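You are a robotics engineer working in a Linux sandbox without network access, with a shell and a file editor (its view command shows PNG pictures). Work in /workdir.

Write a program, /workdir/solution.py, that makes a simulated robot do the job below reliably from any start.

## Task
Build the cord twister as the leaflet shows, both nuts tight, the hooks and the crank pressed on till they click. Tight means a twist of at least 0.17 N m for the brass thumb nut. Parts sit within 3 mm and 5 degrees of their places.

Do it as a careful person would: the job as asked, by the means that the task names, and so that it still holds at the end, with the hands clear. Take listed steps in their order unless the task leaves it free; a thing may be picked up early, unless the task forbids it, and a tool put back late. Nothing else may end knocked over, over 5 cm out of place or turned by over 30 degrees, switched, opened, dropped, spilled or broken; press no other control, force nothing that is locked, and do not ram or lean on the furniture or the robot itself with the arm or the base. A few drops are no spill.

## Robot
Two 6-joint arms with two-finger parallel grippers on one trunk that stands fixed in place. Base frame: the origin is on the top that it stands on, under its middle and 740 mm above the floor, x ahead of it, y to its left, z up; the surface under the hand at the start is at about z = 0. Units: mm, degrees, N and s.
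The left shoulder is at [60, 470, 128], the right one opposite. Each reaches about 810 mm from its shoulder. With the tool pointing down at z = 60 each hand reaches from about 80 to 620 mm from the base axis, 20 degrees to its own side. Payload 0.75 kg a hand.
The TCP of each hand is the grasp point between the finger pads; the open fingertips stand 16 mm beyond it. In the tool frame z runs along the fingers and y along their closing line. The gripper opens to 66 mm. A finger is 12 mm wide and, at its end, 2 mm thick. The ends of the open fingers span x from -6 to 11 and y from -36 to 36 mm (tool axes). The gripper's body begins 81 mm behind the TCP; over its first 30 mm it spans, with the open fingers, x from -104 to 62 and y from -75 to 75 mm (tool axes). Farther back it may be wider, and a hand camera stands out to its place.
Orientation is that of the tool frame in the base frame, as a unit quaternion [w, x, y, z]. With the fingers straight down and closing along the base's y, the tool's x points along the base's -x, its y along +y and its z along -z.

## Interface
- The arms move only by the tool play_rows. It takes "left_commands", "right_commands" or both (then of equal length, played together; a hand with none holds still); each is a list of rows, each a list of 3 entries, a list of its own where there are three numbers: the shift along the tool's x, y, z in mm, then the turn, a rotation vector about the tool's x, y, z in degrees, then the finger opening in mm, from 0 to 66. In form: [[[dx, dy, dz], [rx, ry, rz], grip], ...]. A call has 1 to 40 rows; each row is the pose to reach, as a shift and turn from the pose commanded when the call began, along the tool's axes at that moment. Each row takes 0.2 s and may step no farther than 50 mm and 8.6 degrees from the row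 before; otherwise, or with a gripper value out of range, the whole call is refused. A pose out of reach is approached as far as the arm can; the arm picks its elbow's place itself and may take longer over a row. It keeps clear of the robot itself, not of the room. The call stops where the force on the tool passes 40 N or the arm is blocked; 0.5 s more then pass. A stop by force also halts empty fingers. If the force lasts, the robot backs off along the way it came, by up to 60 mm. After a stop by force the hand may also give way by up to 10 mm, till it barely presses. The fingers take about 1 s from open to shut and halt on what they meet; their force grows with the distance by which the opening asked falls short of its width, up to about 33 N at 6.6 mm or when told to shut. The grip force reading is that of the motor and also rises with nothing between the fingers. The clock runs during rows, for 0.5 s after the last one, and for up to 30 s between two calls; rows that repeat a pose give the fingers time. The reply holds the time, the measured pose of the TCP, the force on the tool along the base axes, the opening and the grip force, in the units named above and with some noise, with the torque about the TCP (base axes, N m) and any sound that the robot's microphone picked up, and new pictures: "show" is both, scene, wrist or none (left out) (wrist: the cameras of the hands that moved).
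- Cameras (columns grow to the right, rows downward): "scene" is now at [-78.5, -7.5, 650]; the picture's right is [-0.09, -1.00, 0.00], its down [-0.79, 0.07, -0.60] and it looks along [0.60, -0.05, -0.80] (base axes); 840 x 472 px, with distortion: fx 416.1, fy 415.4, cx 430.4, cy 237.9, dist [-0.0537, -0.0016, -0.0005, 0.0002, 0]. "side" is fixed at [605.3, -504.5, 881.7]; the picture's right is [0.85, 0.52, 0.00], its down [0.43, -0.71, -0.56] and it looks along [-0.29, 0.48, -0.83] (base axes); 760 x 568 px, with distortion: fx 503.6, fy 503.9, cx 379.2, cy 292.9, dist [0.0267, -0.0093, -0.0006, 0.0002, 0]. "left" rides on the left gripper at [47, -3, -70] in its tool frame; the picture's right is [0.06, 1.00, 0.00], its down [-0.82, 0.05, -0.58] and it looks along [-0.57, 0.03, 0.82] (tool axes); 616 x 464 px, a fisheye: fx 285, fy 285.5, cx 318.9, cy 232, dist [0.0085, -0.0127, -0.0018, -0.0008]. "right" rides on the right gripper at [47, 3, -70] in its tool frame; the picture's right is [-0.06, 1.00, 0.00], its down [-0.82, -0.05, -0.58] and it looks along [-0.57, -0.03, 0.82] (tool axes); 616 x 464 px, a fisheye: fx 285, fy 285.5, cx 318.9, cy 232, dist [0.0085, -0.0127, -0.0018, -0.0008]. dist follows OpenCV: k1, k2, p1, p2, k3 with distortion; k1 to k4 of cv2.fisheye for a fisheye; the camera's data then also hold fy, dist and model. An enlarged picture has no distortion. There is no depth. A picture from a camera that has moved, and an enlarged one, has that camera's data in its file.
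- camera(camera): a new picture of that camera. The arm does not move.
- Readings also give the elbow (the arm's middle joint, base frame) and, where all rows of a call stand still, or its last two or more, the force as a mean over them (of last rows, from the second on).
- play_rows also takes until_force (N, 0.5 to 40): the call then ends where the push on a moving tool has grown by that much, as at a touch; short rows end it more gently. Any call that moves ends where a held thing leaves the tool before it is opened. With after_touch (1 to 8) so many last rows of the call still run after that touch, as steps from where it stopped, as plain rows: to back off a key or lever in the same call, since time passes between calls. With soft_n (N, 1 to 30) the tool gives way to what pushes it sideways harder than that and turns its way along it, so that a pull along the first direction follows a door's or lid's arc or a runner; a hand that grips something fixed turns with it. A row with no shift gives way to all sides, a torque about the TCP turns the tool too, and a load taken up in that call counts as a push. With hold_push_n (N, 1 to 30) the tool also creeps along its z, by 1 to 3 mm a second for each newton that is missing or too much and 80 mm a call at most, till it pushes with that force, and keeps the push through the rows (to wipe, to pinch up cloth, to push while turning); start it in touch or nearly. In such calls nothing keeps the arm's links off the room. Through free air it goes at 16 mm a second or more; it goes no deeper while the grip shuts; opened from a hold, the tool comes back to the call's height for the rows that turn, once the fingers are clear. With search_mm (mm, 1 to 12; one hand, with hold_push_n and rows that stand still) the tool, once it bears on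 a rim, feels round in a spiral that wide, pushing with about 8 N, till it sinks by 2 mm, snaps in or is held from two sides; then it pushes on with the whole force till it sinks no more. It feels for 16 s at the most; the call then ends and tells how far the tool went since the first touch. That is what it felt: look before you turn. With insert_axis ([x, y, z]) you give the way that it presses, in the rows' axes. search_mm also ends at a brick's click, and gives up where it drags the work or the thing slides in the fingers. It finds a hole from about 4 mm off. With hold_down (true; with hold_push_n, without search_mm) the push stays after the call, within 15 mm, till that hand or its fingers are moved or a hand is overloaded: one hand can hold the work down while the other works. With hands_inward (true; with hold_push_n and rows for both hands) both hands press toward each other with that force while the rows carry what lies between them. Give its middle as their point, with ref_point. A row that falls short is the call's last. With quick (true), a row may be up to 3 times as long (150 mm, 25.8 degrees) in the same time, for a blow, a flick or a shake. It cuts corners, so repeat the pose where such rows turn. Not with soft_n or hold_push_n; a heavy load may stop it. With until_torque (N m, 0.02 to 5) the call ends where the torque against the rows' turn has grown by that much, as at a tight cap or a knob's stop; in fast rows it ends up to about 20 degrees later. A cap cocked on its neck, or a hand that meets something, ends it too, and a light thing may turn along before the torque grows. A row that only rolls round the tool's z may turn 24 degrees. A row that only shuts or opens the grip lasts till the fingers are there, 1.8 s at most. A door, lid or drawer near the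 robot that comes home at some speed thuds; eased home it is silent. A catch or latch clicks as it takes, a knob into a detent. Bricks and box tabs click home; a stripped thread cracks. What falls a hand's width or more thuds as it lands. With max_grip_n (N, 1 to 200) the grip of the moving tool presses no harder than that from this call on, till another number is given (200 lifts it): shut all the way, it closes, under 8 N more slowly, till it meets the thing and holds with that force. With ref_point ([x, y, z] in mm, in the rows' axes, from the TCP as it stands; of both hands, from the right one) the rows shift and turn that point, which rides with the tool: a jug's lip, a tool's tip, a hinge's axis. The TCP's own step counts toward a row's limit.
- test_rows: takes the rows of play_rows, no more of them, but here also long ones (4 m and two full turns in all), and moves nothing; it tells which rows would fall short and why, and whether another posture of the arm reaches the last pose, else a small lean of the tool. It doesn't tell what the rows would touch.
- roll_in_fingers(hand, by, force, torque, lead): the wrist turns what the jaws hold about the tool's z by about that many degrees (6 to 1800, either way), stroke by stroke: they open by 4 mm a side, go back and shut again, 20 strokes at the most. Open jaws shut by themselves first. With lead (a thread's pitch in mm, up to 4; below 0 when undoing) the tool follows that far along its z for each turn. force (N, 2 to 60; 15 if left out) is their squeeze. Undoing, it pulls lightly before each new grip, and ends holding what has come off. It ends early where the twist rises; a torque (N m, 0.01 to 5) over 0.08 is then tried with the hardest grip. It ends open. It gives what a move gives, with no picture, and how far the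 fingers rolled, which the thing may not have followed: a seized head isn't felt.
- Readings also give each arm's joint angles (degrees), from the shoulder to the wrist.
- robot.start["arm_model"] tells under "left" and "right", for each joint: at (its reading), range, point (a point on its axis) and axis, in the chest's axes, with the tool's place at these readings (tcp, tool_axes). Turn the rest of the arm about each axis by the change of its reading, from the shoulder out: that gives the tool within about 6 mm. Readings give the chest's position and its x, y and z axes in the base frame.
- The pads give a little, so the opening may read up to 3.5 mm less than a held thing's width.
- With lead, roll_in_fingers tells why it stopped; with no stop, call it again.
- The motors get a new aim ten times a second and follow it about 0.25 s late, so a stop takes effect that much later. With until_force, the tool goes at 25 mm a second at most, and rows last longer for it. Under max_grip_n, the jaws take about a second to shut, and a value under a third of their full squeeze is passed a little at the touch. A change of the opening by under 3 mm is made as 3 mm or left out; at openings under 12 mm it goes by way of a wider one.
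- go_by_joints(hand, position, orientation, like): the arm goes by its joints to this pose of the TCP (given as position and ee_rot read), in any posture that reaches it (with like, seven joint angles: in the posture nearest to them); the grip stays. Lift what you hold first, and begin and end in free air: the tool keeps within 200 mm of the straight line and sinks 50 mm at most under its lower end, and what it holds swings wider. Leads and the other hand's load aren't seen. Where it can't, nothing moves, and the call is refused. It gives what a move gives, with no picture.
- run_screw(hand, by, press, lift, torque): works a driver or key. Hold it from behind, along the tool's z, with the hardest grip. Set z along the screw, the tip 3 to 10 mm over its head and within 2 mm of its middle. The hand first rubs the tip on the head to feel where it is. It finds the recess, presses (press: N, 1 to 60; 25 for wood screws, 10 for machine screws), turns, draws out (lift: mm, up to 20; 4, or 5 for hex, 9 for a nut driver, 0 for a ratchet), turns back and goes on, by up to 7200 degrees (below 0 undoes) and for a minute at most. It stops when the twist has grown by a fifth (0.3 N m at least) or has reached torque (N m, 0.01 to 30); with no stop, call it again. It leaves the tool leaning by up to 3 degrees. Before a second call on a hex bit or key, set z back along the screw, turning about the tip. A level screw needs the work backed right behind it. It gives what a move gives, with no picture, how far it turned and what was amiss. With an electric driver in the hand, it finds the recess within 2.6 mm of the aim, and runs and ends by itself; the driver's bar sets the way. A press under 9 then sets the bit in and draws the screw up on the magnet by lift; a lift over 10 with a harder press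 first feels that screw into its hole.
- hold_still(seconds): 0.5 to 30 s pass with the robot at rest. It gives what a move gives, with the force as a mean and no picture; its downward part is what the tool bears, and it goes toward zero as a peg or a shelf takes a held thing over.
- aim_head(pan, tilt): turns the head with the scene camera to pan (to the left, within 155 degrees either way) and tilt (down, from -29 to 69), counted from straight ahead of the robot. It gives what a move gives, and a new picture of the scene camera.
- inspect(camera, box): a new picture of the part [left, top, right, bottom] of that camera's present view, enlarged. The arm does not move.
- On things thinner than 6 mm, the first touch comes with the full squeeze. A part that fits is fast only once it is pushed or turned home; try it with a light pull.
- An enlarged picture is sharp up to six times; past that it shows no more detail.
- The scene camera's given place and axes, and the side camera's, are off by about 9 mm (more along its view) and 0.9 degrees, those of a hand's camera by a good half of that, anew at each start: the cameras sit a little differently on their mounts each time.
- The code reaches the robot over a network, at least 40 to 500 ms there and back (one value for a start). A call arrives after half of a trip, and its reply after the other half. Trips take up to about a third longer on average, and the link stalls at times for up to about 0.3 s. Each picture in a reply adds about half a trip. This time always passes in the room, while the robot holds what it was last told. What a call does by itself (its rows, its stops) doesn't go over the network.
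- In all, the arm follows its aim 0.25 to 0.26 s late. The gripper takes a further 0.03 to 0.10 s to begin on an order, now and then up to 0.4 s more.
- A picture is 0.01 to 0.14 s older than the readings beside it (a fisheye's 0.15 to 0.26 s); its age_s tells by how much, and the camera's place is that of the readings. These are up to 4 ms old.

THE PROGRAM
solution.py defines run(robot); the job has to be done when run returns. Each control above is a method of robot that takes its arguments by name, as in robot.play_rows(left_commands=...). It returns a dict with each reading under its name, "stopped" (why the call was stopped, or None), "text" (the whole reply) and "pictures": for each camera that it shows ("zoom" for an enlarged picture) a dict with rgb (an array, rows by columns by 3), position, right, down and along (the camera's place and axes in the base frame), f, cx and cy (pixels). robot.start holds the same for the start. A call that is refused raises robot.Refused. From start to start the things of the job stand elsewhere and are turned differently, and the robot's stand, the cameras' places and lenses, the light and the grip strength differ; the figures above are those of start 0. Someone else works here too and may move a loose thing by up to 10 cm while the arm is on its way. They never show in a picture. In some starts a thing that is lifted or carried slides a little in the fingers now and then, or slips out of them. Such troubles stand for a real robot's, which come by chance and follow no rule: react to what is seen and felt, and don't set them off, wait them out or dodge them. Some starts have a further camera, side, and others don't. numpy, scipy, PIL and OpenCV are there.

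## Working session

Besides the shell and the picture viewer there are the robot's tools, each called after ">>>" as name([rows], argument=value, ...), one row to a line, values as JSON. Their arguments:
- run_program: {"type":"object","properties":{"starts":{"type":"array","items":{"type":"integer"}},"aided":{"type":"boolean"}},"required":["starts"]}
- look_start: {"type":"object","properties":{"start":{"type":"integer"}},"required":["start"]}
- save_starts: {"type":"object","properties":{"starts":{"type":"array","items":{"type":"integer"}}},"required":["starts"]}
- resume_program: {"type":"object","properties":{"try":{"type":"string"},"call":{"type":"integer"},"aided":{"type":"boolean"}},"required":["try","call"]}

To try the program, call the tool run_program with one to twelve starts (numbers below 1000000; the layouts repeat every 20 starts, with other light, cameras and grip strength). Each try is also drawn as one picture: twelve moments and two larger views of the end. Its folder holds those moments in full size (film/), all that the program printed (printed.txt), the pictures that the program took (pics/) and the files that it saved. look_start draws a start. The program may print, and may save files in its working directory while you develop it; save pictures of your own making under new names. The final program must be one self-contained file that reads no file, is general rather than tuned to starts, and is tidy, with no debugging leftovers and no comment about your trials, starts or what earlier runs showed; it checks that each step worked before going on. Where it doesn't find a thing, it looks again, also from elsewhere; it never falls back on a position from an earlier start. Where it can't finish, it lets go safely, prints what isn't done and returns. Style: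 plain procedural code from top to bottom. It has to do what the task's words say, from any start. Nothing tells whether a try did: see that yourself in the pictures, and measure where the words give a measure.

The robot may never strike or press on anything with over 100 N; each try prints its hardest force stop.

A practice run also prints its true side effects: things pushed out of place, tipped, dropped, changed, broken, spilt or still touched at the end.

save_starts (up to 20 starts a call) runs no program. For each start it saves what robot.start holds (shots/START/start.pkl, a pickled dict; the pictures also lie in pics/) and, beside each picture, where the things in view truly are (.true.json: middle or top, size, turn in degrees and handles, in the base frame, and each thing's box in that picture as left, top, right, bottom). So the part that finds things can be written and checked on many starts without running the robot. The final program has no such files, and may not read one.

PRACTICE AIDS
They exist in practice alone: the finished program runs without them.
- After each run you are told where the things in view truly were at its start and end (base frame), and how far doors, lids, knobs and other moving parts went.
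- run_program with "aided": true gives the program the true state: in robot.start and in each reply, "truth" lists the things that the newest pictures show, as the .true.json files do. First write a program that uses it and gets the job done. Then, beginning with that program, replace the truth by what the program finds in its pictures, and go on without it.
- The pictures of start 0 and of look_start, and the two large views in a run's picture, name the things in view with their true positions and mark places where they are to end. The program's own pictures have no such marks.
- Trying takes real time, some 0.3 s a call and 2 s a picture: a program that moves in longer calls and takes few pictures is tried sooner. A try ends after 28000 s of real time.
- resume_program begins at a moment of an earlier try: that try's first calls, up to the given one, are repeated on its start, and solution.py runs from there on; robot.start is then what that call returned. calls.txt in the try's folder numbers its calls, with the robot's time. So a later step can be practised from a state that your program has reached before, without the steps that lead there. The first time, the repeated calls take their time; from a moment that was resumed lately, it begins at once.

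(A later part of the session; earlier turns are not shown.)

```bash
cd /workdir && cat src/00_head.py src/10_geom.py src/15_shapes.py src/20_arm.py src/25_moves.py
```

```text
from types import SimpleNamespace

import cv2
import numpy as np
from scipy.optimize import least_squares
from scipy.spatial.transform import Rotation

# ---------------------------------------------------------------- geometry

EX, EY, EZ = np.eye(3)
inv = np.linalg.inv
norm = np.linalg.norm


def rot(vector):
    """Rotation matrix of a rotation vector in degrees."""
    return cv2.Rodrigues(np.radians(np.asarray(vector, float)))[0]


def rotvec(R):
    return Rotation.from_matrix(R).as_rotvec(degrees=True)


def pose(p=(0, 0, 0), R=np.eye(3)):
    T = np.eye(4)
    T[:3, :3], T[:3, 3] = R, p
    return T


def twist(x):
    return pose(x[:3], rot(x[3:]))


def untwist(T):
    return np.r_[T[:3, 3], rotvec(T[:3, :3])]


def apply(T, points):
    return np.asarray(points, float) @ T[:3, :3].T + T[:3, 3]


def unit(v):
    return v / np.maximum(norm(v, axis=-1, keepdims=True), 1e-12)


def wrap(angle, period=360.0):
    return (angle + period / 2) % period - period / 2


def heading(v):
    return np.degrees(np.arctan2(v[1], v[0]))


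def angle_between(a, b):
    return np.degrees(np.arctan2(norm(np.cross(a, b)), np.dot(a, b)))


def angle_about(axis, a, b):
    return np.degrees(np.arctan2(np.cross(a, b) @ axis, a @ b - (a @ axis) * (b @ axis)))


def turn_onto(a, b):
    """The smallest rotation that takes direction a to direction b."""
    return rot(unit(np.cross(a, b)) * angle_between(a, b))


def orthonormal(columns):
    u, _, v = np.linalg.svd(np.array(columns, float).T)
    return u @ v


def flat_pose(x, y, z=0.0, yaw=0.0):
    return pose((x, y, z), rot(EZ * yaw))


def shifted(T, offset):
    return pose(T[:3, 3] + offset, T[:3, :3])


def blend(A, B, s):
    turn = rotvec(A[:3, :3].T @ B[:3, :3])
    return pose(A[:3, 3] + s * (B[:3, 3] - A[:3, 3]), A[:3, :3] @ rot(s * turn))


def downward(yaw, pitch=0.0):
    """Hand pointing down, its camera on the side `yaw`; pitch lowers the camera's side."""
    return rot(EZ * yaw) @ rot(EY * pitch) @ np.diag([1.0, -1.0, -1.0])



# ---------------------------------------------------------------- shapes
# A shape is a list of layers: convex pieces, and the colour channel in which they are bright.
# Each layer hides those before it; one without a channel does nothing else.

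def ring(radius, z, x=0.0, y=0.0, count=24):
    angles = np.arange(count) * 2 * np.pi / count
    return np.stack([x + radius * np.cos(angles), y + radius * np.sin(angles), np.full(count, z)], 1)


def cylinder(radius, low, high, x=0.0, y=0.0):
    return np.vstack([ring(radius, low, x, y), ring(radius, high, x, y)])


def box(xs, ys, zs):
    return np.array([[x, y, z] for x in xs for y in ys for z in zs], float)


def lathe(profile, x=0.0, y=0.0):
    return np.vstack([ring(radius, z, x, y) for radius, z in profile])


def gear(teeth):
    hub = 1.25 * teeth - 2.9
    tooth = np.vstack([box((hub - 1, hub + 2.2), (-1.7, 1.7), (2, 10)), box((hub - 1, hub + 5.2), (-0.3, 0.3), (0, 12))])
    return [cylinder(hub, 0, 12)] + [tooth @ rot(EZ * 360 * k / teeth).T for k in range(teeth)]


def knurl(count, profile):
    ridge = np.array([rot(EZ * side * 180 / count) @ [radius * (0.93 if side else 1), 0, z]
                      for radius, z in profile for side in (-1, 0, 1)])
    return [lathe([(0.93 * radius, z) for radius, z in profile])] + [ridge @ rot(EZ * 360 * k / count).T for k in range(count)]


def lattice(xs, ys, zs, spacing=14):
    return box(*(np.linspace(low, high, int((high - low) / spacing) + 2) for low, high in (xs, ys, zs)))


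WHITE_PINS = [(-45.0, 0.0), (15.8, 0.0)]
HOOK_PINS = [(-60.2, 26.33), (-60.2, -26.33), (-14.6, 0.0)]
CRANK_PIN = (53.7, 0.0)
PINS = WHITE_PINS + HOOK_PINS + [CRANK_PIN]
POSTS = [(-106.0, 0.0), (114.0, 0.0)]
WASHER_TOP, PIN_TOP, POST_TOP, PLATE_TOP, CLICKED, THREAD_START, STUD_TOP = 18.0, 29.0, 31.5, 37.5, 40.5, 43.5, 52.0

SLAB = np.vstack([box((-129.6, 129.6), (-57.5, 57.5), (1, 14.3)), box((-127, 127), (-55, 55), (17,))])
BED = [([SLAB], "bed"),
       ([ring(9.2, WASHER_TOP, *p) for p in PINS] + [ring(8.1, POST_TOP, *p) for p in POSTS], "steel"),
       ([cylinder(3.5, 18, PIN_TOP, *p) for p in PINS] + [cylinder(4, POST_TOP, STUD_TOP, *p) for p in POSTS], None)]
BED_COLUMNS = ([(x, 0, 58, 17) for x in range(-80, 81, 40)] + [(*p, 3, PIN_TOP) for p in PINS]
               + [(*p, 8, POST_TOP) for p in POSTS] + [(*p, 3, STUD_TOP) for p in POSTS])

TOOTH_RIDGES = [box((10, 17.1), (-0.35, 0.35), (12,)) @ rot(EZ * 30 * k).T for k in range(12)]
NUT_PROFILE = [(11.2, 4), (12.1, 5), (12.1, 13), (11.2, 14)]
WIRE_PATH = np.array([(0, 0, 20.9), (0, 0, 25), (0, 3.7, 28.7), (0, 4.9, 31.5), (0, 4.7, 34.3), (0, 2.9, 36.7),
                      (0, 0, 37.6), (0, -2.9, 36.7), (0, -4.7, 34.3), (0, -5, 32)])
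BEAD = 0.95 * unit(box(*[(-1, 0, 1)] * 3))
WIRE = [np.vstack([a + BEAD, b + BEAD]) for a, b in zip(WIRE_PATH, WIRE_PATH[1:])]
SHAFT = lathe([(4, 12), (4, 32), (2, 34)])
CRANK_ARM = np.vstack([box((5, 36), (-5, 5), (14, 18)), box((5, 35), (-6, 6), (14, 18)), box((5, 35), (-5, 5), (13, 19))])

UPRIGHT = [np.eye(3)]
ASKEW = [rot(rot(EZ * way) @ EX * tilt) @ rot(EZ * way / 7) for tilt in (16, 38) for way in range(tilt, 360, 60)]
LYING = [rot(EZ * way) @ rot(EY * 90) for way in range(0, 360, 30)]

# A kind of part, in a frame at the bottom of its bore:
#   columns  upright cylinders (x, y, radius, top) that hold it
#   paint    the channel that shows it, as a spot of radius `spot` round the point `middle`
#   rests    the ways in which it may lie, and size how much of the table a close view of it takes in
#   period   the turn after which it looks the same
#   grip     the point that the pads hold, the tips reaching `depth` beyond it
#   sides    the headings from which the hand may take it; none if it is round there
#   width    what the fingers read there, and opening how far they open for it
#   entry    the height at which its bore meets its pin, and seat where it ends

WHITE_GEAR = SimpleNamespace(
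    name="white gear", shape=[([ring(12.1, 12, count=36)] + TOOTH_RIDGES, "light"), ([ring(3.25, 12)], "dark")],
    columns=[(0, 0, 17.5, 12)],
    paint="white paint", spot=12, middle=(0, 0, 11), rests=UPRIGHT + ASKEW, size=65, period=30,
    grip=(0, 0, 6), depth=2.5, sides=range(15, 360, 30), width=32.2, opening=48, entry=PIN_TOP, seat=WASHER_TOP)
ORANGE_GEAR = SimpleNamespace(
    name="orange gear", shape=[(gear(12), "orange"), ([SHAFT], "any")], columns=[(0, 0, 17.5, 12), (0, 0, 4, 34)],
    paint="orange paint", spot=15, middle=(0, 0, 7), rests=UPRIGHT + ASKEW, size=65, period=30,
    grip=(0, 0, 20), depth=4.5, sides=(), width=6.4, opening=26, entry=PIN_TOP, seat=WASHER_TOP)
BLACK_GEAR = SimpleNamespace(
    name="black gear", shape=[(gear(18), "dark"), ([SHAFT], "any")], columns=[(0, 0, 25, 12), (0, 0, 4, 34)],
    paint="black paint", spot=22, middle=(0, 0, 7), rests=UPRIGHT + ASKEW, size=80, period=20,
    grip=(0, 0, 20), depth=4.5, sides=(), width=6.4, opening=26, entry=PIN_TOP, seat=WASHER_TOP)
PLATE = SimpleNamespace(
    name="cover plate",
    shape=[([box((-118, 126), (-18.1, 18.1), (6,)), box((-80.3, -40.1), (-38.3, 38.3), (6,))], "any"),
           ([ring(4.75, 6, *p) for p in HOOK_PINS + [CRANK_PIN, POSTS[0]]] + [ring(3.7, 6, *POSTS[1])], "any")],
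    columns=[(x, 0, 18, 6) for x in range(-100, 109, 16)] + [(-60, 20, 20, 6), (-60, -20, 20, 6)],
    paint=None, spot=40, middle=(0, 0, 6), rests=UPRIGHT, size=300, period=360,
    grip=(-3, 0, 3), depth=5, sides=(0, 180), width=35.2, opening=54, entry=STUD_TOP, seat=POST_TOP)
NUT = SimpleNamespace(
    name="thumb nut", shape=[(knurl(24, NUT_PROFILE), "any"), (knurl(24, NUT_PROFILE[2:3]), "any"),
                             (knurl(24, NUT_PROFILE[3:]), "any"), ([ring(3.25, 14)], "dark")],
    columns=[(0, 0, 12, 14)],
    paint="brass", spot=11, middle=(0, 0, 9), rests=UPRIGHT + ASKEW, size=55, period=15,
    grip=(0, 0, 9), depth=5, sides=(), width=22.7, opening=38, entry=STUD_TOP, seat=THREAD_START)
HOOK = SimpleNamespace(
    name="hook", shape=[([lathe([(7, 0), (8, 1), (8, 18), (6, 20)])], "red"), ([ring(8, 18)], "any"),
                        ([ring(6, 20)], "any"), (WIRE, "any")],
    columns=[(0, 0, 8, 39)],
    paint="red paint", spot=9, middle=(0, 0, 10), rests=[R @ rot(EZ * roll) for R in LYING + UPRIGHT for roll in (0, 180)],
    size=70, period=360,
    grip=(0, 0, 12), depth=2.5, sides=(), width=14.5, opening=30, entry=STUD_TOP, seat=CLICKED)
CRANK = SimpleNamespace(
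    name="crank", shape=[([lathe([(8, 0), (9, 1), (9, 18), (7, 20)]), CRANK_ARM], "dark"),
                         ([lathe([(5, 19), (7.5, 26), (7.5, 37.5), (6.8, 39.3), (5, 40)], 30)], "any")],
    columns=[(0, 0, 9, 20), (17, 0, 7, 19), (30, 0, 7.5, 40)],
    paint="black paint", spot=10, middle=(1, 0, 11), size=105, period=360,
    rests=[rot(EZ * more) @ R @ rot(EZ * side) for R in LYING for more in (0, 10, 20) for side in (90, -90)],
    grip=(30, 0, 32), depth=2.5, sides=(), width=13.6, opening=28, entry=STUD_TOP, seat=CLICKED)

FINGER = np.array([[-39, 9.5, -100], [-5, 0, 0], [5, 0, 0], [5, 1.9, 0], [13.5, 21, -42], [17, 24, -53],
                   [17, 45, -58], [8, 90, -70], [-20, 90, -95]])
FINGER_EDGES = np.array([[[4.9, 0, 0], [-4.9, 0, 0]], [[-4.9, 0, 0], [-15.3, 2.9, -30]],
                         [[4.9, 1.9, 0], [8.2, 9.1, -16]]])
FINGER_POINTS = np.array([[x, y, -h] for h in (0, 4, 8, 13, 19, 26, 35, 46, 60, 75)
                          for x in np.linspace(-5 - 0.45 * h, 5 + 0.2 * h, 4) for y in (0.1 * h, 2 + 0.45 * h)])
HAND_BODY = np.vstack([lattice((-30, 20), (-76, 76), (-112, -88)), lattice((38, 58), (-12, 12), (-106, -88)),
                       lattice((-116, -40), (-36, 36), (-150, -104), 20), lattice((-40, 40), (-40, 40), (-250, -130), 45)])
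# ---------------------------------------------------------------- arms

JOINTS = [0, 1, 3, 4, 5, 6]
JOINT_LOW = np.array([-170, -95, 22, -170, 12, -168.0])
JOINT_HIGH = np.array([170, 67, 165, 170, 120, 168.0])
SHOULDER, ROLL = np.eye(6)[[1, 5]]
DITHER = np.array([0.75, 1.5, -1.2, 0.9, 1.2, 0.9])


def make_arm(robot, side):
    """An arm's chain at zero joint angles, its calibration and what it was last told."""
    model = robot.start["arm_model"][side]
    chest = np.array(robot.start["chest position"])
    arm = SimpleNamespace(robot=robot, side=side, sign=1 if side == "left" else -1, opening=66.0,
                          points=np.array(model["point"])[JOINTS] + chest,
                          axes=unit(np.array(model["axis"])[JOINTS]),
                          home=pose(model["tcp"] + chest, orthonormal(model["tool_axes"])),
                          offsets=np.zeros(6), tips=pose((3.5, 0, 14.5)), white=np.ones(3), load=None, parked=False,
                          clicked=False)
    frames = joint_frames(arm, -np.array(model["at"])[JOINTS])
    arm.points = np.array([apply(T, p) for T, p in zip(frames, arm.points)])
    arm.axes = np.array([T[:3, :3] @ a for T, a in zip(frames, arm.axes)])
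    arm.home = frames[-1] @ arm.home
    take_reading(arm, robot.start)
    arm.aim = arm.q.copy()
    arm.mount = arm.given_mount = inv(forward(arm, arm.q)) @ given_camera_pose(robot.start["pictures"][side])
    return arm


def joint_frames(arm, q):
    frames, T = [], np.eye(4)
    for point, axis, angle in zip(arm.points, arm.axes, q):
        R = rot(axis * angle)
        T = T @ pose(point - R @ point, R)
        frames.append(T)
    return frames


def forward(arm, q):
    return joint_frames(arm, q)[-1] @ arm.home


def inverse(arm, T):
    """Joint angles for a tool pose, elbow up and wrist unflipped; stretched if it is too far."""
    shoulder, elbow, wrist = arm.points[[1, 2, 4]]
    goal = apply(T @ inv(arm.home), wrist) - shoulder
    a, b = norm(elbow - shoulder), norm(wrist - elbow)
    q = np.zeros(6)
    q[0] = angle_about(arm.axes[0], np.cross(arm.axes[1], EZ), goal)
    bend = np.degrees(np.arccos(np.clip((goal @ goal - a * a - b * b) / (2 * a * b), -1, 1)))
    q[2] = bend - angle_about(arm.axes[2], elbow - shoulder, wrist - elbow)
    frames = joint_frames(arm, q)
    q[1] = angle_about(frames[0][:3, :3] @ arm.axes[1], apply(frames[2], wrist) - shoulder, goal)
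    basis = orthonormal([arm.axes[3], arm.axes[4], np.cross(arm.axes[3], arm.axes[4])])
    rest = joint_frames(arm, q)[2][:3, :3].T @ T[:3, :3] @ arm.home[:3, :3].T
    q[3:] = Rotation.from_matrix(basis.T @ rest @ basis).as_euler("XYX", degrees=True)
    q[5] *= np.sign(arm.axes[3] @ arm.axes[5])
    return q


def take_reading(arm, reply):
    """Joint angles that best agree with both the joint readings and the tool's read pose."""
    w, x, y, z = reply[arm.side + "_ee_rot"]
    read = pose(reply[arm.side + "_position"], Rotation.from_quat([x, y, z, w]).as_matrix())
    q = np.array(reply[arm.side + "_joint angles"])[JOINTS]
    back = inv(forward(arm, q))
    jacobian = np.array([untwist(back @ forward(arm, q + 0.01 * step)) / 0.01 for step in np.eye(6)]).T
    weight = np.repeat([1 / 0.08, 1 / 0.05], 3)
    arm.q = q + np.linalg.lstsq(np.vstack([jacobian * weight[:, None], np.eye(6) / 0.035]),
                                np.r_[untwist(back @ read) * weight, np.zeros(6)], rcond=None)[0]
    arm.width = reply[arm.side + "_grip_width"]
    arm.force = np.array(reply[arm.side + "_ft_force"])
    arm.clicked |= "snap" in reply["text"]
    arm.reply = reply


def hand_pose(arm, q=None):
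    """True pose of the hand: the tool's axes, with the origin midway between the fingertips."""
    return forward(arm, (arm.q if q is None else q) + arm.offsets) @ arm.tips


def joints_for(arm, H):
    return inverse(arm, H @ inv(arm.tips)) - arm.offsets


def joint_margin(arm, H):
    """Degrees that the joints have to spare at this hand pose; below zero it is out of reach."""
    q = joints_for(arm, H)
    return min((q - JOINT_LOW).min(), (JOINT_HIGH - q).min())


def play(arm, aims, **options):
    """Send the arm through these joint aims, a row each. False if it was stopped on the way."""
    while len(aims):
        back = inv(forward(arm, arm.aim))
        count = min(40, len(aims))
        while count > 1 and np.abs(np.array(aims[:count]) - arm.aim).sum(1).max() > 170:
            count -= 1
        steps = [untwist(back @ forward(arm, q)) for q in aims[:count]]
        rows = [[s[:3].tolist(), s[3:].tolist(), float(arm.opening)] for s in steps]
        take_reading(arm, arm.robot.play_rows(**{arm.side + "_commands": rows}, **options))
        arm.aim, aims = np.array(aims[count - 1]), aims[count:]
        stopped = arm.reply["stopped"] or "out of reach" in arm.reply["text"]
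        if stopped or "hold_push_n" in options or "soft_n" in options or np.abs(arm.aim - arm.q).max() > 4:
            arm.aim = arm.q.copy()
            return not stopped
    return True


def eased(count):
    """Fractions of a way that start and end gently."""
    ramp = np.minimum(np.minimum(np.arange(count) + 1, np.arange(count)[::-1] + 1), 3)
    return np.cumsum(ramp) / ramp.sum()


def reach_for(arm, q, point):
    """These joint angles with the first three changed so that the fingertips are at a point."""
    q = np.array(q)
    for _ in range(3):
        frames = joint_frames(arm, q + arm.offsets)
        tips = (frames[-1] @ arm.home @ arm.tips)[:3, 3]
        slopes = np.radians([np.cross(T[:3, :3] @ axis, tips - apply(T, on_axis))
                             for T, axis, on_axis in zip(frames[:3], arm.axes, arm.points)]).T
        bend = max(np.linalg.solve(slopes, point - tips)[2], min(0, JOINT_LOW[2] - q[2]))
        q[:3] += np.r_[np.linalg.lstsq(slopes[:, :2], point - tips - bend * slopes[:, 2], rcond=None)[0], bend]
    return q


def line(arm, q0, q1, step=40.0):
    """Joint aims from q0 to q1: the fingertips keep to a straight line and the wrist turns evenly."""
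    p0, p1 = hand_pose(arm, q0)[:3, 3], hand_pose(arm, q1)[:3, 3]
    count = int(max(norm(p1 - p0) / step, np.abs(q1 - q0).max() / 6)) + 1
    while True:
        aims = [reach_for(arm, q0 + s * (q1 - q0), p0 + s * (p1 - p0)) for s in eased(count + 2 * (count > 1))]
        tools = [forward(arm, q) for q in [q0] + aims]
        steps = np.array([untwist(inv(A) @ B) for A, B in zip(tools, tools[1:])])
        if norm(steps[:, :3], axis=1).max() < 45 and norm(steps[:, 3:], axis=1).max() < 7.5 or count > 150:
            return aims
        count += 1 + count // 8


def at_height(arm, q, height):
    """These joint angles with the shoulder alone turned so that the hand is at a height."""
    q = np.array(q)
    for _ in range(3):
        here = hand_pose(arm, q)[2, 3]
        q += SHOULDER * (height - here) / (hand_pose(arm, q + SHOULDER)[2, 3] - here)
    return q


def raised(arm, q, height):
    """Joint angles for the hand lifted to a height: straight up where the arm can, else by its shoulder."""
    H = hand_pose(arm, q)
    if H[2, 3] >= height:
        return q
    H = shifted(H, EZ * (height - H[2, 3]))
    straight = joint_margin(arm, H) > 0 and np.abs(joints_for(arm, H) - q)[3:].max() < 40
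    return joints_for(arm, H) if straight else at_height(arm, q, height)


# ---------------------------------------------------------------- moves

def set_opening(arm, opening, rows=3, **options):
    arm.opening = min(opening, 66.0)
    play(arm, [arm.aim] * rows, **options)


def close_fingers(arm, force=200):
    set_opening(arm, 0.0, 2, max_grip_n=force)


def lift(arm, by):
    return play(arm, line(arm, arm.aim, raised(arm, arm.aim, hand_pose(arm)[2, 3] + by), 12))


def roll(arm, angle, step, **options):
    """Turn the last joint alone. False if that was stopped."""
    turns = np.linspace(0, angle, min(40, int(abs(angle) / step) + 1) + 1)[1:]
    rows = [[[0, 0, 0], [0, 0, float(turn)], float(arm.opening)] for turn in turns]
    take_reading(arm, arm.robot.play_rows(**{arm.side + "_commands": rows}, **options))
    arm.aim = arm.q.copy() if arm.reply["stopped"] else arm.aim + ROLL * angle
    return not arm.reply["stopped"]


def wobble(arm, centre, size, rows):
    """Friction leaves each joint somewhere near its aim; a dying wobble shakes it loose."""
    swings = [centre + size * (1 - i / rows) * (-1) ** i for i in range(rows)]
    return play(arm, line(arm, arm.aim, centre, 12) + swings + [centre])


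def misses(arm, q, H, points):
    """How far lowering the shoulder alone would leave the hand from H: its points sideways, then its turn."""
    landing = hand_pose(arm, at_height(arm, q, H[2, 3]))
    sideways = (apply(landing, points) - apply(H, points))[:, :2]
    return np.r_[sideways.ravel(), 0.4 * rotvec(landing[:3, :3] @ H[:3, :3].T)]


def lined_up(arm, H, points, tolerance):
    miss = misses(arm, arm.q, H, points)
    return norm(miss[:-3].reshape(-1, 2), axis=1).max() < tolerance and norm(miss[-3:]) < 1.2 * tolerance


def line_up(arm, H, gap, tolerance, points=((0, 0, 0),)):
    """Hover a gap above H, so that lowering the shoulder alone brings the hand's points onto it."""
    hover, trim = at_height(arm, joints_for(arm, H), H[2, 3] + gap), None
    for _ in range(14):
        if trim is None:
            if not wobble(arm, hover, DITHER, 20):
                return False
            arm.aim = arm.aim + 0.7 * (arm.q - arm.aim)
        elif not wobble(arm, arm.aim + np.r_[0, 0, 0, 0.75 * trim], np.array([0, 0, 0, 0.7, 0.9, 0.7]), 8):
            return False
        if lined_up(arm, H, points, tolerance):
            break
        miss = misses(arm, arm.q, H, points)
        slopes = np.array([misses(arm, arm.q + step, H, points) - miss for step in np.eye(6)[3:]]).T
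        trim = np.linalg.lstsq(slopes, -miss, rcond=None)[0]
        if norm(miss + slopes @ trim) > 0.5 or norm(trim) > 3 or hand_pose(arm)[2, 3] < H[2, 3] + gap - 6:
            trim = None
    return True


def lower(arm, height, slack=2.0):
    """Lower the hand to a height by the shoulder alone, then stop pushing. False if something is in the way."""
    stuck = 0.5
    for _ in range(3):
        before = hand_pose(arm)[2, 3]
        if before < height + slack:
            break
        goal = arm.aim + at_height(arm, arm.q, height) - arm.q + stuck * SHOULDER
        if not play(arm, list(np.linspace(arm.aim, goal, int((before - height) / 3) + 2)[1:])):
            break
        stuck = 0.0
        if hand_pose(arm)[2, 3] > before - 0.5 and arm.aim[1] - arm.q[1] > 1.5:
            break
    play(arm, [arm.aim + SHOULDER * (arm.q - arm.aim - 0.2)])
    return hand_pose(arm)[2, 3] < height + slack + 1.5


def press(arm, force, rows=10, **options):
    """Creep straight down till the hand pushes with a force."""
    axis = -forward(arm, arm.q + arm.offsets)[2, :3]
    return play(arm, [arm.aim] * rows, hold_push_n=force, insert_axis=axis.tolist(), **options)
```

```bash
cd /workdir && cat src/27_room.py src/30_cam.py src/40_calib.py src/45_find.py
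```

```text
# ---------------------------------------------------------------- room for the hand

TRUNK = (18, 0, 55, 900)
LOOSE_HEIGHT = 24.0


def hull(kind):
    return [cylinder(radius, 0, top, x, y) for x, y, radius, top in kind.columns]


def obstacles(job):
    """Upright cylinders (x, y, radius, top) round the trunk and what has been built so far."""
    columns = [TRUNK]
    if job.bed is not None:
        for listed, T in [(BED_COLUMNS, np.eye(4))] + [(kind.columns, T) for kind, T in job.built]:
            columns += [(*apply(job.bed @ T, [x, y, 0])[:2], radius, T[2, 3] + top) for x, y, radius, top in listed]
    return np.array(columns, float)


def clearance(job, H, opening, columns, load=()):
    """The hand's distance from the columns, from the leaflet that leans behind the work and from loose things."""
    finger = FINGER_POINTS + [0, opening / 2, 0]
    x, y, z = apply(H, np.vstack([HAND_BODY, finger, finger * [1, -1, 1], *load])).T
    beside = np.hypot(x[:, None] - columns[:, 0], y[:, None] - columns[:, 1]) - columns[:, 2]
    leaflet = np.max([0.9 * (job.depth + 0.45 * z - x), np.abs(y) - 340, z - 280], 0)
    return min(np.maximum(beside, z[:, None] - columns[:, 3]).min(), leaflet.min(), z[:len(HAND_BODY)].min() - LOOSE_HEIGHT)


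def pose_cost(job, arm, H, opening, columns):
    """How awkward a hand pose is; infinite where it is out of reach or touches something."""
    q = joints_for(arm, H)
    margin = min((q - JOINT_LOW).min(), (JOINT_HIGH - q).min())
    room = clearance(job, H, opening, columns) if margin > 0 else -1
    if room < 0:
        return np.inf
    return 0.4 * max(0, 12 - margin) + 2 * max(0, 5 - room) + (abs(q[3]) + abs(q[5])) / 70


def move_over(job, arm, H):
    """Up, across and down to a hand pose; where the direct way is tight, by a higher one nearer the trunk."""
    columns, goal = obstacles(job), joints_for(arm, H)
    load = [] if arm.load is None else [apply(arm.load.held, p) for p in hull(arm.load.kind)]
    hang = max([0] + [-(p @ H[2, :3]).min() for p in load])
    height = max(STUD_TOP, columns[1:, 3].max(initial=0)) + hang + 22
    routes = []
    for extra, depth in ((0, np.inf), (45, np.inf), (45, 390), (100, 300)):
        ends = [raised(arm, q, height + extra) for q in (arm.aim, goal)]
        drawn = [reach_for(arm, q, np.minimum(hand_pose(arm, q)[:3, 3], [depth, np.inf, np.inf])) for q in ends]
        stops = [arm.aim, ends[0], *drawn, ends[1], goal]
        legs = [line(arm, a, b) if np.abs(a - b).max() > 0.01 else [] for a, b in zip(stops, stops[1:])]
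        room = min([50] + [clearance(job, hand_pose(arm, q), arm.width, columns, load) for q in sum(legs[1:4], [])])
        routes.append((room, sum(legs, [])))
        if room > 12:
            break
    return play(arm, max(routes, key=lambda route: route[0])[1])


def park(job, arm):
    if not arm.parked:
        arm.parked = any(move_over(job, arm, pose((230, arm.sign * 470, 200), downward(180))) for _ in range(3))


def travel(job, arm, H):
    """Go to a hand pose with the other arm out of the way."""
    park(job, job.arms[arm is job.arms[0]])
    arm.parked = False
    return move_over(job, arm, H)


def camera_at(arm, target, distance, yaw, pitch, lean):
    """The hand pose that shows a target in the clear part of the picture, above the fingers."""
    R = downward(yaw, pitch) @ rot(EX * lean)
    eye = (inv(arm.tips) @ arm.mount)[:3, 3]
    return pose(target - R @ (eye + distance * rot(-10 * EY) @ EZ), R)


def look_at(job, arm, target, distance, yaw=None, pitch=0.0, lean=0.0):
    """Take a picture of a target, from as near the wanted side as the arm gets; None if it cannot."""
    if yaw is None:
        yaw = heading(arm.points[1] - target)
    columns, options = obstacles(job), []
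    for turn in (0, -30, 30, -60, 60, -90, 90):
        for more in (0, 10, -10, 20, 30, 40):
            for farther in (0, 40):
                H = camera_at(arm, np.array(target, float), distance + farther, yaw + turn, pitch + more, lean)
                cost = pose_cost(job, arm, shifted(H, -12 * EZ), arm.width + 20, columns)
                options.append((cost + abs(turn) / 20 + abs(more) / 5 + farther / 8, H))
    cost, H = min(options, key=lambda option: option[0])
    return look(arm) if np.isfinite(cost) and (travel(job, arm, H) or travel(job, arm, H)) else None
# ---------------------------------------------------------------- pictures

def given_camera_pose(picture):
    return pose(picture["position"], orthonormal([picture[k] for k in ("right", "down", "along")]))


def pixels(lens, points):
    """Pixels of points given in the camera's frame."""
    x, y, z = np.moveaxis(points @ lens.get("turn", np.eye(3)), -1, 0)
    if lens.get("model") == "fisheye":
        radius = np.hypot(x, y) + 1e-9
        angle = np.arctan2(radius, z)
        scale = angle * np.polyval(np.r_[lens["dist"][::-1], 1], np.minimum(angle ** 2, 2.2)) / radius
    else:
        scale = 1 / np.maximum(z, 1e-3)
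    return np.stack([lens["cx"] + lens["f"] * x * scale, lens["cy"] + lens.get("fy", lens["f"]) * y * scale], -1)


def rays(lens, uv):
    """Unit rays of pixels, in the camera's frame."""
    xy = (np.asarray(uv, float) - [lens["cx"], lens["cy"]]) / [lens["f"], lens.get("fy", lens["f"])]
    radius = norm(xy, axis=-1, keepdims=True) + 1e-9
    angle = np.arctan(radius)
    if lens.get("model") == "fisheye":
        for _ in range(6):
            angle = radius / np.polyval(np.r_[lens["dist"][::-1], 1], np.minimum(angle ** 2, 2.2))
    return np.concatenate([xy * np.sin(angle) / radius, np.cos(angle)], -1) @ lens.get("turn", np.eye(3)).T


def sample(image, uv):
    uv = np.asarray(uv, np.float32)
    grid = uv if uv.ndim == 3 else uv[:, None]
    values = cv2.remap(image, grid[..., 0], grid[..., 1], cv2.INTER_LINEAR, borderMode=cv2.BORDER_REPLICATE)
    return values if uv.ndim == 3 else values[:, 0]



# ---------------------------------------------------------------- calibration

FINGER_NOISE = (0.3, 0.3, 0.6, 0.3, 0.3, 0.3)
CALIBRATION_VIEWS = [(0, 0, 0, 190), (-80, 10, -15, 200), (80, 10, 15, 200), (0, 40, 0, 220), (-140, -20, 0, 220), (140, -20, 0, 220)]


def measure_white(arm, view):
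    """The camera's colour cast, from the bright and nearly grey table."""
    colours = view.rgb[::4, ::4].reshape(-1, 3)
    grey = colours[(colours.min(1) > 0.45) & (colours.max(1) < 0.96) & (colours.min(1) > 0.75 * colours.max(1))]
    arm.white = np.median(grey / grey.mean(1, keepdims=True), 0) if len(grey) > 200 else np.ones(3)


def sight_fingers(arm, views):
    """Where the fingertips are in the camera's frame. They are what stays dark in every view."""
    view = SimpleNamespace(arm=arm, lens=views[0].lens, channels={}, rgb=np.max([v.rgb for v in views], 0))
    points, tangents = [], []
    for side in (1, -1):
        for (a, b), way in zip((FINGER_EDGES + [0, views[0].width / 2, 0]) * [1, side, 1], (-1, -1, 1)):
            points.append(np.linspace(a, b, 14)[2:-2])
            tangents.append(np.tile(unit(b - a) * side * way, (10, 1)))
    points, tangents, nominal = np.vstack(points), np.vstack(tangents), inv(arm.given_mount) @ arm.tips
    shifts = np.stack(np.meshgrid(np.arange(-15, 16, 1.5), np.arange(-15, 16, 1.5), np.arange(-21, 22, 3)), -1)
    shifts = shifts.reshape(-1, 1, 3)
    normals = project_edges(view, nominal, points, tangents)[1]
    uv, dark = pixels(view.lens, apply(nominal, points + shifts)), channel(view, "dark")
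    score = (sample(dark, uv - 3 * normals) - sample(dark, uv + 3 * normals)).sum(1)
    return fit_edges(view, lambda T: [(points, tangents, "dark")], nominal @ pose(shifts[score.argmax(), 0]),
                     (4, 4, 4, 0.5, 0.5, 0.5), (6, 4, 3, 2, 2))


def whitener(information, noise):
    """Scales a pose error to unit variance, given a fit's information and the model's own noise."""
    return np.linalg.cholesky(inv(inv(information + 1e-6 * np.eye(6)) + np.diag(np.square(noise)))).T


def level(T):
    return flat_pose(T[0, 3], T[1, 3], 0, heading(T[:, 0]))


def solve_calibration(job):
    """Joint offsets, camera mounts and bed poses that explain all sightings; gives each sighting's misfit."""
    weights = [whitener(s.fit.information, (0.3, 0.3, 0.3, 0.12, 0.12, 0.12)) for s in job.sightings]
    finger_weights = [whitener(arm.fingers.information, FINGER_NOISE) for arm in job.arms]
    spread = np.r_[([3.0] * 6 + [6.0] * 3 + [0.5] * 3) * 2, [100, 100, 30] * len(job.beds)]
    beds = list(job.beds)

    def errors(x):
        for arm, values in zip(job.arms, x[:24].reshape(2, 12)):
            arm.offsets, arm.mount = values[:6], arm.given_mount @ twist(values[6:])
        job.beds = [bed @ flat_pose(dx, dy, 0, turn) for bed, (dx, dy, turn) in zip(beds, x[24:].reshape(-1, 3))]
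        seen = [w @ untwist(inv(camera_pose(s) @ s.fit.in_camera) @ job.beds[s.place])
                for w, s in zip(weights, job.sightings)]
        tips = [w @ untwist(inv(arm.mount @ arm.fingers.pose) @ arm.tips) for w, arm in zip(finger_weights, job.arms)]
        return np.r_[np.ravel(seen) / (1 + np.ravel(seen) ** 2 / 16) ** 0.25, np.ravel(tips), x / spread]

    start = np.concatenate([np.r_[arm.offsets, untwist(inv(arm.given_mount) @ arm.mount)] for arm in job.arms])
    result = least_squares(errors, np.r_[start, np.zeros(3 * len(beds))], ftol=1e-4)
    misfit = errors(result.x)[:6 * len(weights)]
    job.bed = job.beds[-1]
    return norm(misfit.reshape(-1, 6), axis=1)


def add_sighting(job, view, fit):
    """Take a sighting of the bed into the calibration. One that does not fit means the bed has moved."""
    sighting = SimpleNamespace(arm=view.arm, q=view.q, fit=fit, place=len(job.beds) - 1)
    job.sightings.append(sighting)
    if not job.beds or solve_calibration(job)[-1] > 11:
        job.beds.append(level(camera_pose(view) @ fit.in_camera))
        sighting.place += 1
        solve_calibration(job)


def bed_shape(job):
    """The bed's shape, with the parts that have been built on it hiding some of its edges."""
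    return BED + [([apply(T, piece) for piece in hull(kind)], None) for kind, T in job.built]


def find_bed(job, view):
    """Search a view for the bed. While it is bare, the pattern of washers tells which end is which."""
    grid = level_grid((20, -330), (620, 330), 15, 4)
    blue, sharpness = from_above(view, "blue paint", grid)
    guess, share = match_area((2 * blue - 1) * (sharpness > 0), grid, [SLAB], range(0, 180, 5))
    if share < 0.1:
        return None
    rough = track(view, BED[:1], guess, (20, 20, 20, 4, 4, 8), (20, 14, 9, 5, 3))
    fits = [track(view, bed_shape(job), rough.pose @ flat_pose(0, 0, 0, yaw), (3, 3, 8, 3, 3, 2), (4, 3, 2, 2))
            for yaw in (0, 180)]
    marks = [fit.pose[:3, 0] @ job.bed[:3, 0] if job.built else fit.layers.get("steel", 0) for fit in fits]
    fit = fits[np.argmax(marks)]
    return fit if fit.support > 0.6 and fit.count > 150 and np.ptp(marks) > 0.25 else None


def calibrate(job):
    """Find the fingers in each hand's camera, then the arms' and cameras' errors from views of the bed."""
    views = []
    for arm in job.arms:
        for x, y, z, yaw in ((270, 60, 260, 180), (300, 120, 230, 125), (240, 110, 230, 235)):
            travel(job, arm, pose((x, y * arm.sign, z), downward(yaw)))
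            views.append(look(arm))
        measure_white(arm, views[-3])
        arm.fingers = sight_fingers(arm, views[-3:])
        arm.mount = arm.tips @ inv(arm.fingers.pose)
    for view in views:
        sight_bed(job, view)
    for arm in job.arms[::-1]:
        if job.bed is None and not seek_bed(job, arm):
            return False
        for turn, pitch, lean, distance in CALIBRATION_VIEWS:
            target = job.bed[:3, 3] + EZ * WASHER_TOP
            sight_bed(job, look_at(job, arm, target, distance, heading(arm.points[1] - target) + turn, pitch, lean))
    return all(sum(s.arm is arm for s in job.sightings) >= 4 for arm in job.arms)


def sight_bed(job, view):
    fit = view and find_bed(job, view)
    if fit:
        add_sighting(job, view, fit)
        job.depth = max(job.depth, apply(job.bed, SLAB)[:, 0].max() + 15)
    return bool(fit)


def seek_bed(job, arm):
    targets = [(330, 0, 15), (200, 100 * arm.sign, 15), (450, 100 * arm.sign, 15), (330, -100 * arm.sign, 15)]
    return any(sight_bed(job, look_at(job, arm, target, 330)) for target in targets)


def follow_bed(job, view, blockers=()):
    """The bed's pose as this view shows it, which also cancels the camera's own error; None if it has moved away."""
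    fit = track(view, bed_shape(job), job.bed, (2, 2, 1, 0.3, 0.3, 1), (6, 4, 3, 2), blockers)
    if fit.support < 0.5:
        return None
    job.bed = level(fit.pose)
    return fit.pose


# ---------------------------------------------------------------- finding parts

SURVEY = [(330, 300), (120, 220), (430, 400), (330, 30), (470, 170), (250, 430)]
STANDS = [(18, 0, 110), (60, 470, 125), (60, -470, 125)]
LOOSE_SPREAD = (3, 3, 3, 12, 12, 12)
PLATE_SPREAD = (4, 4, 4, 3, 3, 3)


def best_fit(view, kind, starts, pivot, spread, blockers=()):
    """The best fit of a part from several guesses and from nudges of the best; spread is about a frame on the part."""
    def fit(T, reaches):
        return track(view, kind.shape, T, spread_about(T, T @ pivot, spread), reaches, blockers)

    nudges = [pivot @ twist(way * step) @ inv(pivot) for step in np.diag(spread) if step.max() > 2 for way in (1.2, -1.2)]
    best = max((fit(T, (7, 5, 3, 2, 1.5, 1)) for T in starts), key=lambda f: f.score)
    for _ in range(3):
        rival = max((fit(best.pose @ nudge, (4, 3, 2, 1.5, 1, 1)) for nudge in nudges), key=lambda f: f.score)
        if rival.score < best.score + 1:
            break
        best = rival
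    return best


def closer(view, kind, point):
    return view if kind is PLATE else zoom(view, point, kind.size)


def fit_part(job, view, kind, starts):
    """The pose of a part that lies free, from guesses that share a line of sight; None if it isn't there."""
    middle = apply(starts[0], kind.middle)
    pieces = [apply(job.bed @ T, piece) for other, T in job.built for piece in hull(other)]
    fit = best_fit(closer(view, kind, middle), kind, starts, pose(kind.middle), PLATE_SPREAD if kind is PLATE else LOOSE_SPREAD,
                   [piece for piece in pieces if piece[:, 2].max() > middle[2] + 3])
    if fit.support < 0.55 or fit.count < 40:
        return None
    job.depth = max(job.depth, apply(fit.pose, kind.middle)[0] + 15)
    return fit.pose


def suspects(job, view, kind, centre, reach, least):
    """Guesses at the loose parts of a kind that a view shows round a centre, the likeliest first."""
    low, high = np.array(centre[:2]) - reach, np.array(centre[:2]) + reach
    if kind is PLATE:
        T, score = match_flat(view, kind.shape, level_grid(low - 100, high + 100, 20, 3))
        return [shifted(T, 14 * EZ)] if score > least + 0.1 else []
    grid, back = level_grid(low, high, 13, 1.25), inv(camera_pose(view))
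    built = np.zeros(view.rgb.shape[:2], np.uint8)
    for piece in [apply(back @ job.bed @ T, p) for other, T in job.built if other.paint == kind.paint for p in hull(other)]:
        cv2.fillConvexPoly(built, cv2.convexHull(pixels(view.lens, piece).astype(np.int32)), 1)
    score = likeness(view, kind, grid) * (from_above(view, kind.paint, grid)[1] > 0.35)
    score[sample(built, pixels(view.lens, apply(back, grid))) > 0] = 0
    for x, y, radius in STANDS:
        score[norm(grid[..., :2] - [x, y], axis=2) < radius] = 0
    guesses = []
    while score.max() > least and len(guesses) < 4:
        point = grid[np.unravel_index(score.argmax(), score.shape)]
        guesses.append(pose(point - kind.middle))
        score[norm(grid - point, axis=2) < kind.spot + 12] = 0
    return guesses


def on_bed(job, point):
    return np.all(np.abs(apply(inv(job.bed), point)[:2]) < SLAB.max(0)[:2] + 8)


def close_view(job, arm, kind, point, turn=0):
    return look_at(job, arm, point, 260 if kind is PLATE else 150, heading(arm.points[1] - point) + turn, 5)


def examine(job, arm, kind, guess, turn):
    """Look closely at a suspect and try every way in which the part may lie there."""
    point = apply(guess, kind.middle)
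    view = close_view(job, arm, kind, point, turn)
    guesses = view and suspects(job, view, kind, point, 65, 0.2)
    if not guesses:
        return None
    guess = min(guesses[:2], key=lambda T: norm(apply(T, kind.middle) - point))
    eye, point = camera_pose(view)[:3, 3], apply(guess, kind.middle)
    points = [eye + (point - eye) * (eye[2] - z) / (eye[2] - point[2]) for z in [point[2]] + [28, 44] * int(on_bed(job, point))]
    return fit_part(job, view, kind, [pose(p, guess[:3, :3] @ R) @ pose(-np.array(kind.middle)) for p in points for R in kind.rests])


def recheck(job, arm, kind, T):
    """The pose of a part that should be near T, or None."""
    for turn in (0, 60):
        view = close_view(job, arm, kind, apply(T, kind.middle), turn)
        if view and on_bed(job, T[:3, 3]):
            follow_bed(job, view, [apply(T, piece) for piece in hull(kind)])
        found = view and fit_part(job, view, kind, [T])
        if found is not None:
            return found


def find(job, kind, first_arm, hint=None):
    """The pose of a loose part: round the hint if there is one, then all over the table, ever less choosily."""
    arms = sorted(job.arms, key=lambda arm: arm is not first_arm)
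    places = [(arm, (x, y * arm.sign, 12)) for arm in arms for x, y in SURVEY]
    if hint is not None:
        places.insert(0, (job.arms[int(hint[1] < 0)], (*hint[:2], 12)))
    for least, turn in ((0.4, 0), (0.2, 60), (0.2, -60)):
        tried = []
        for arm, target in places:
            view = look_at(job, arm, target, 330, 180 + turn / 2)
            for guess in suspects(job, view, kind, target, 260, least) if view else []:
                if all(norm(guess[:2, 3] - point) > 15 for point in tried):
                    tried.append(guess[:2, 3])
                    T = examine(job, arm, kind, guess, turn)
                    if T is not None:
                        return T
```

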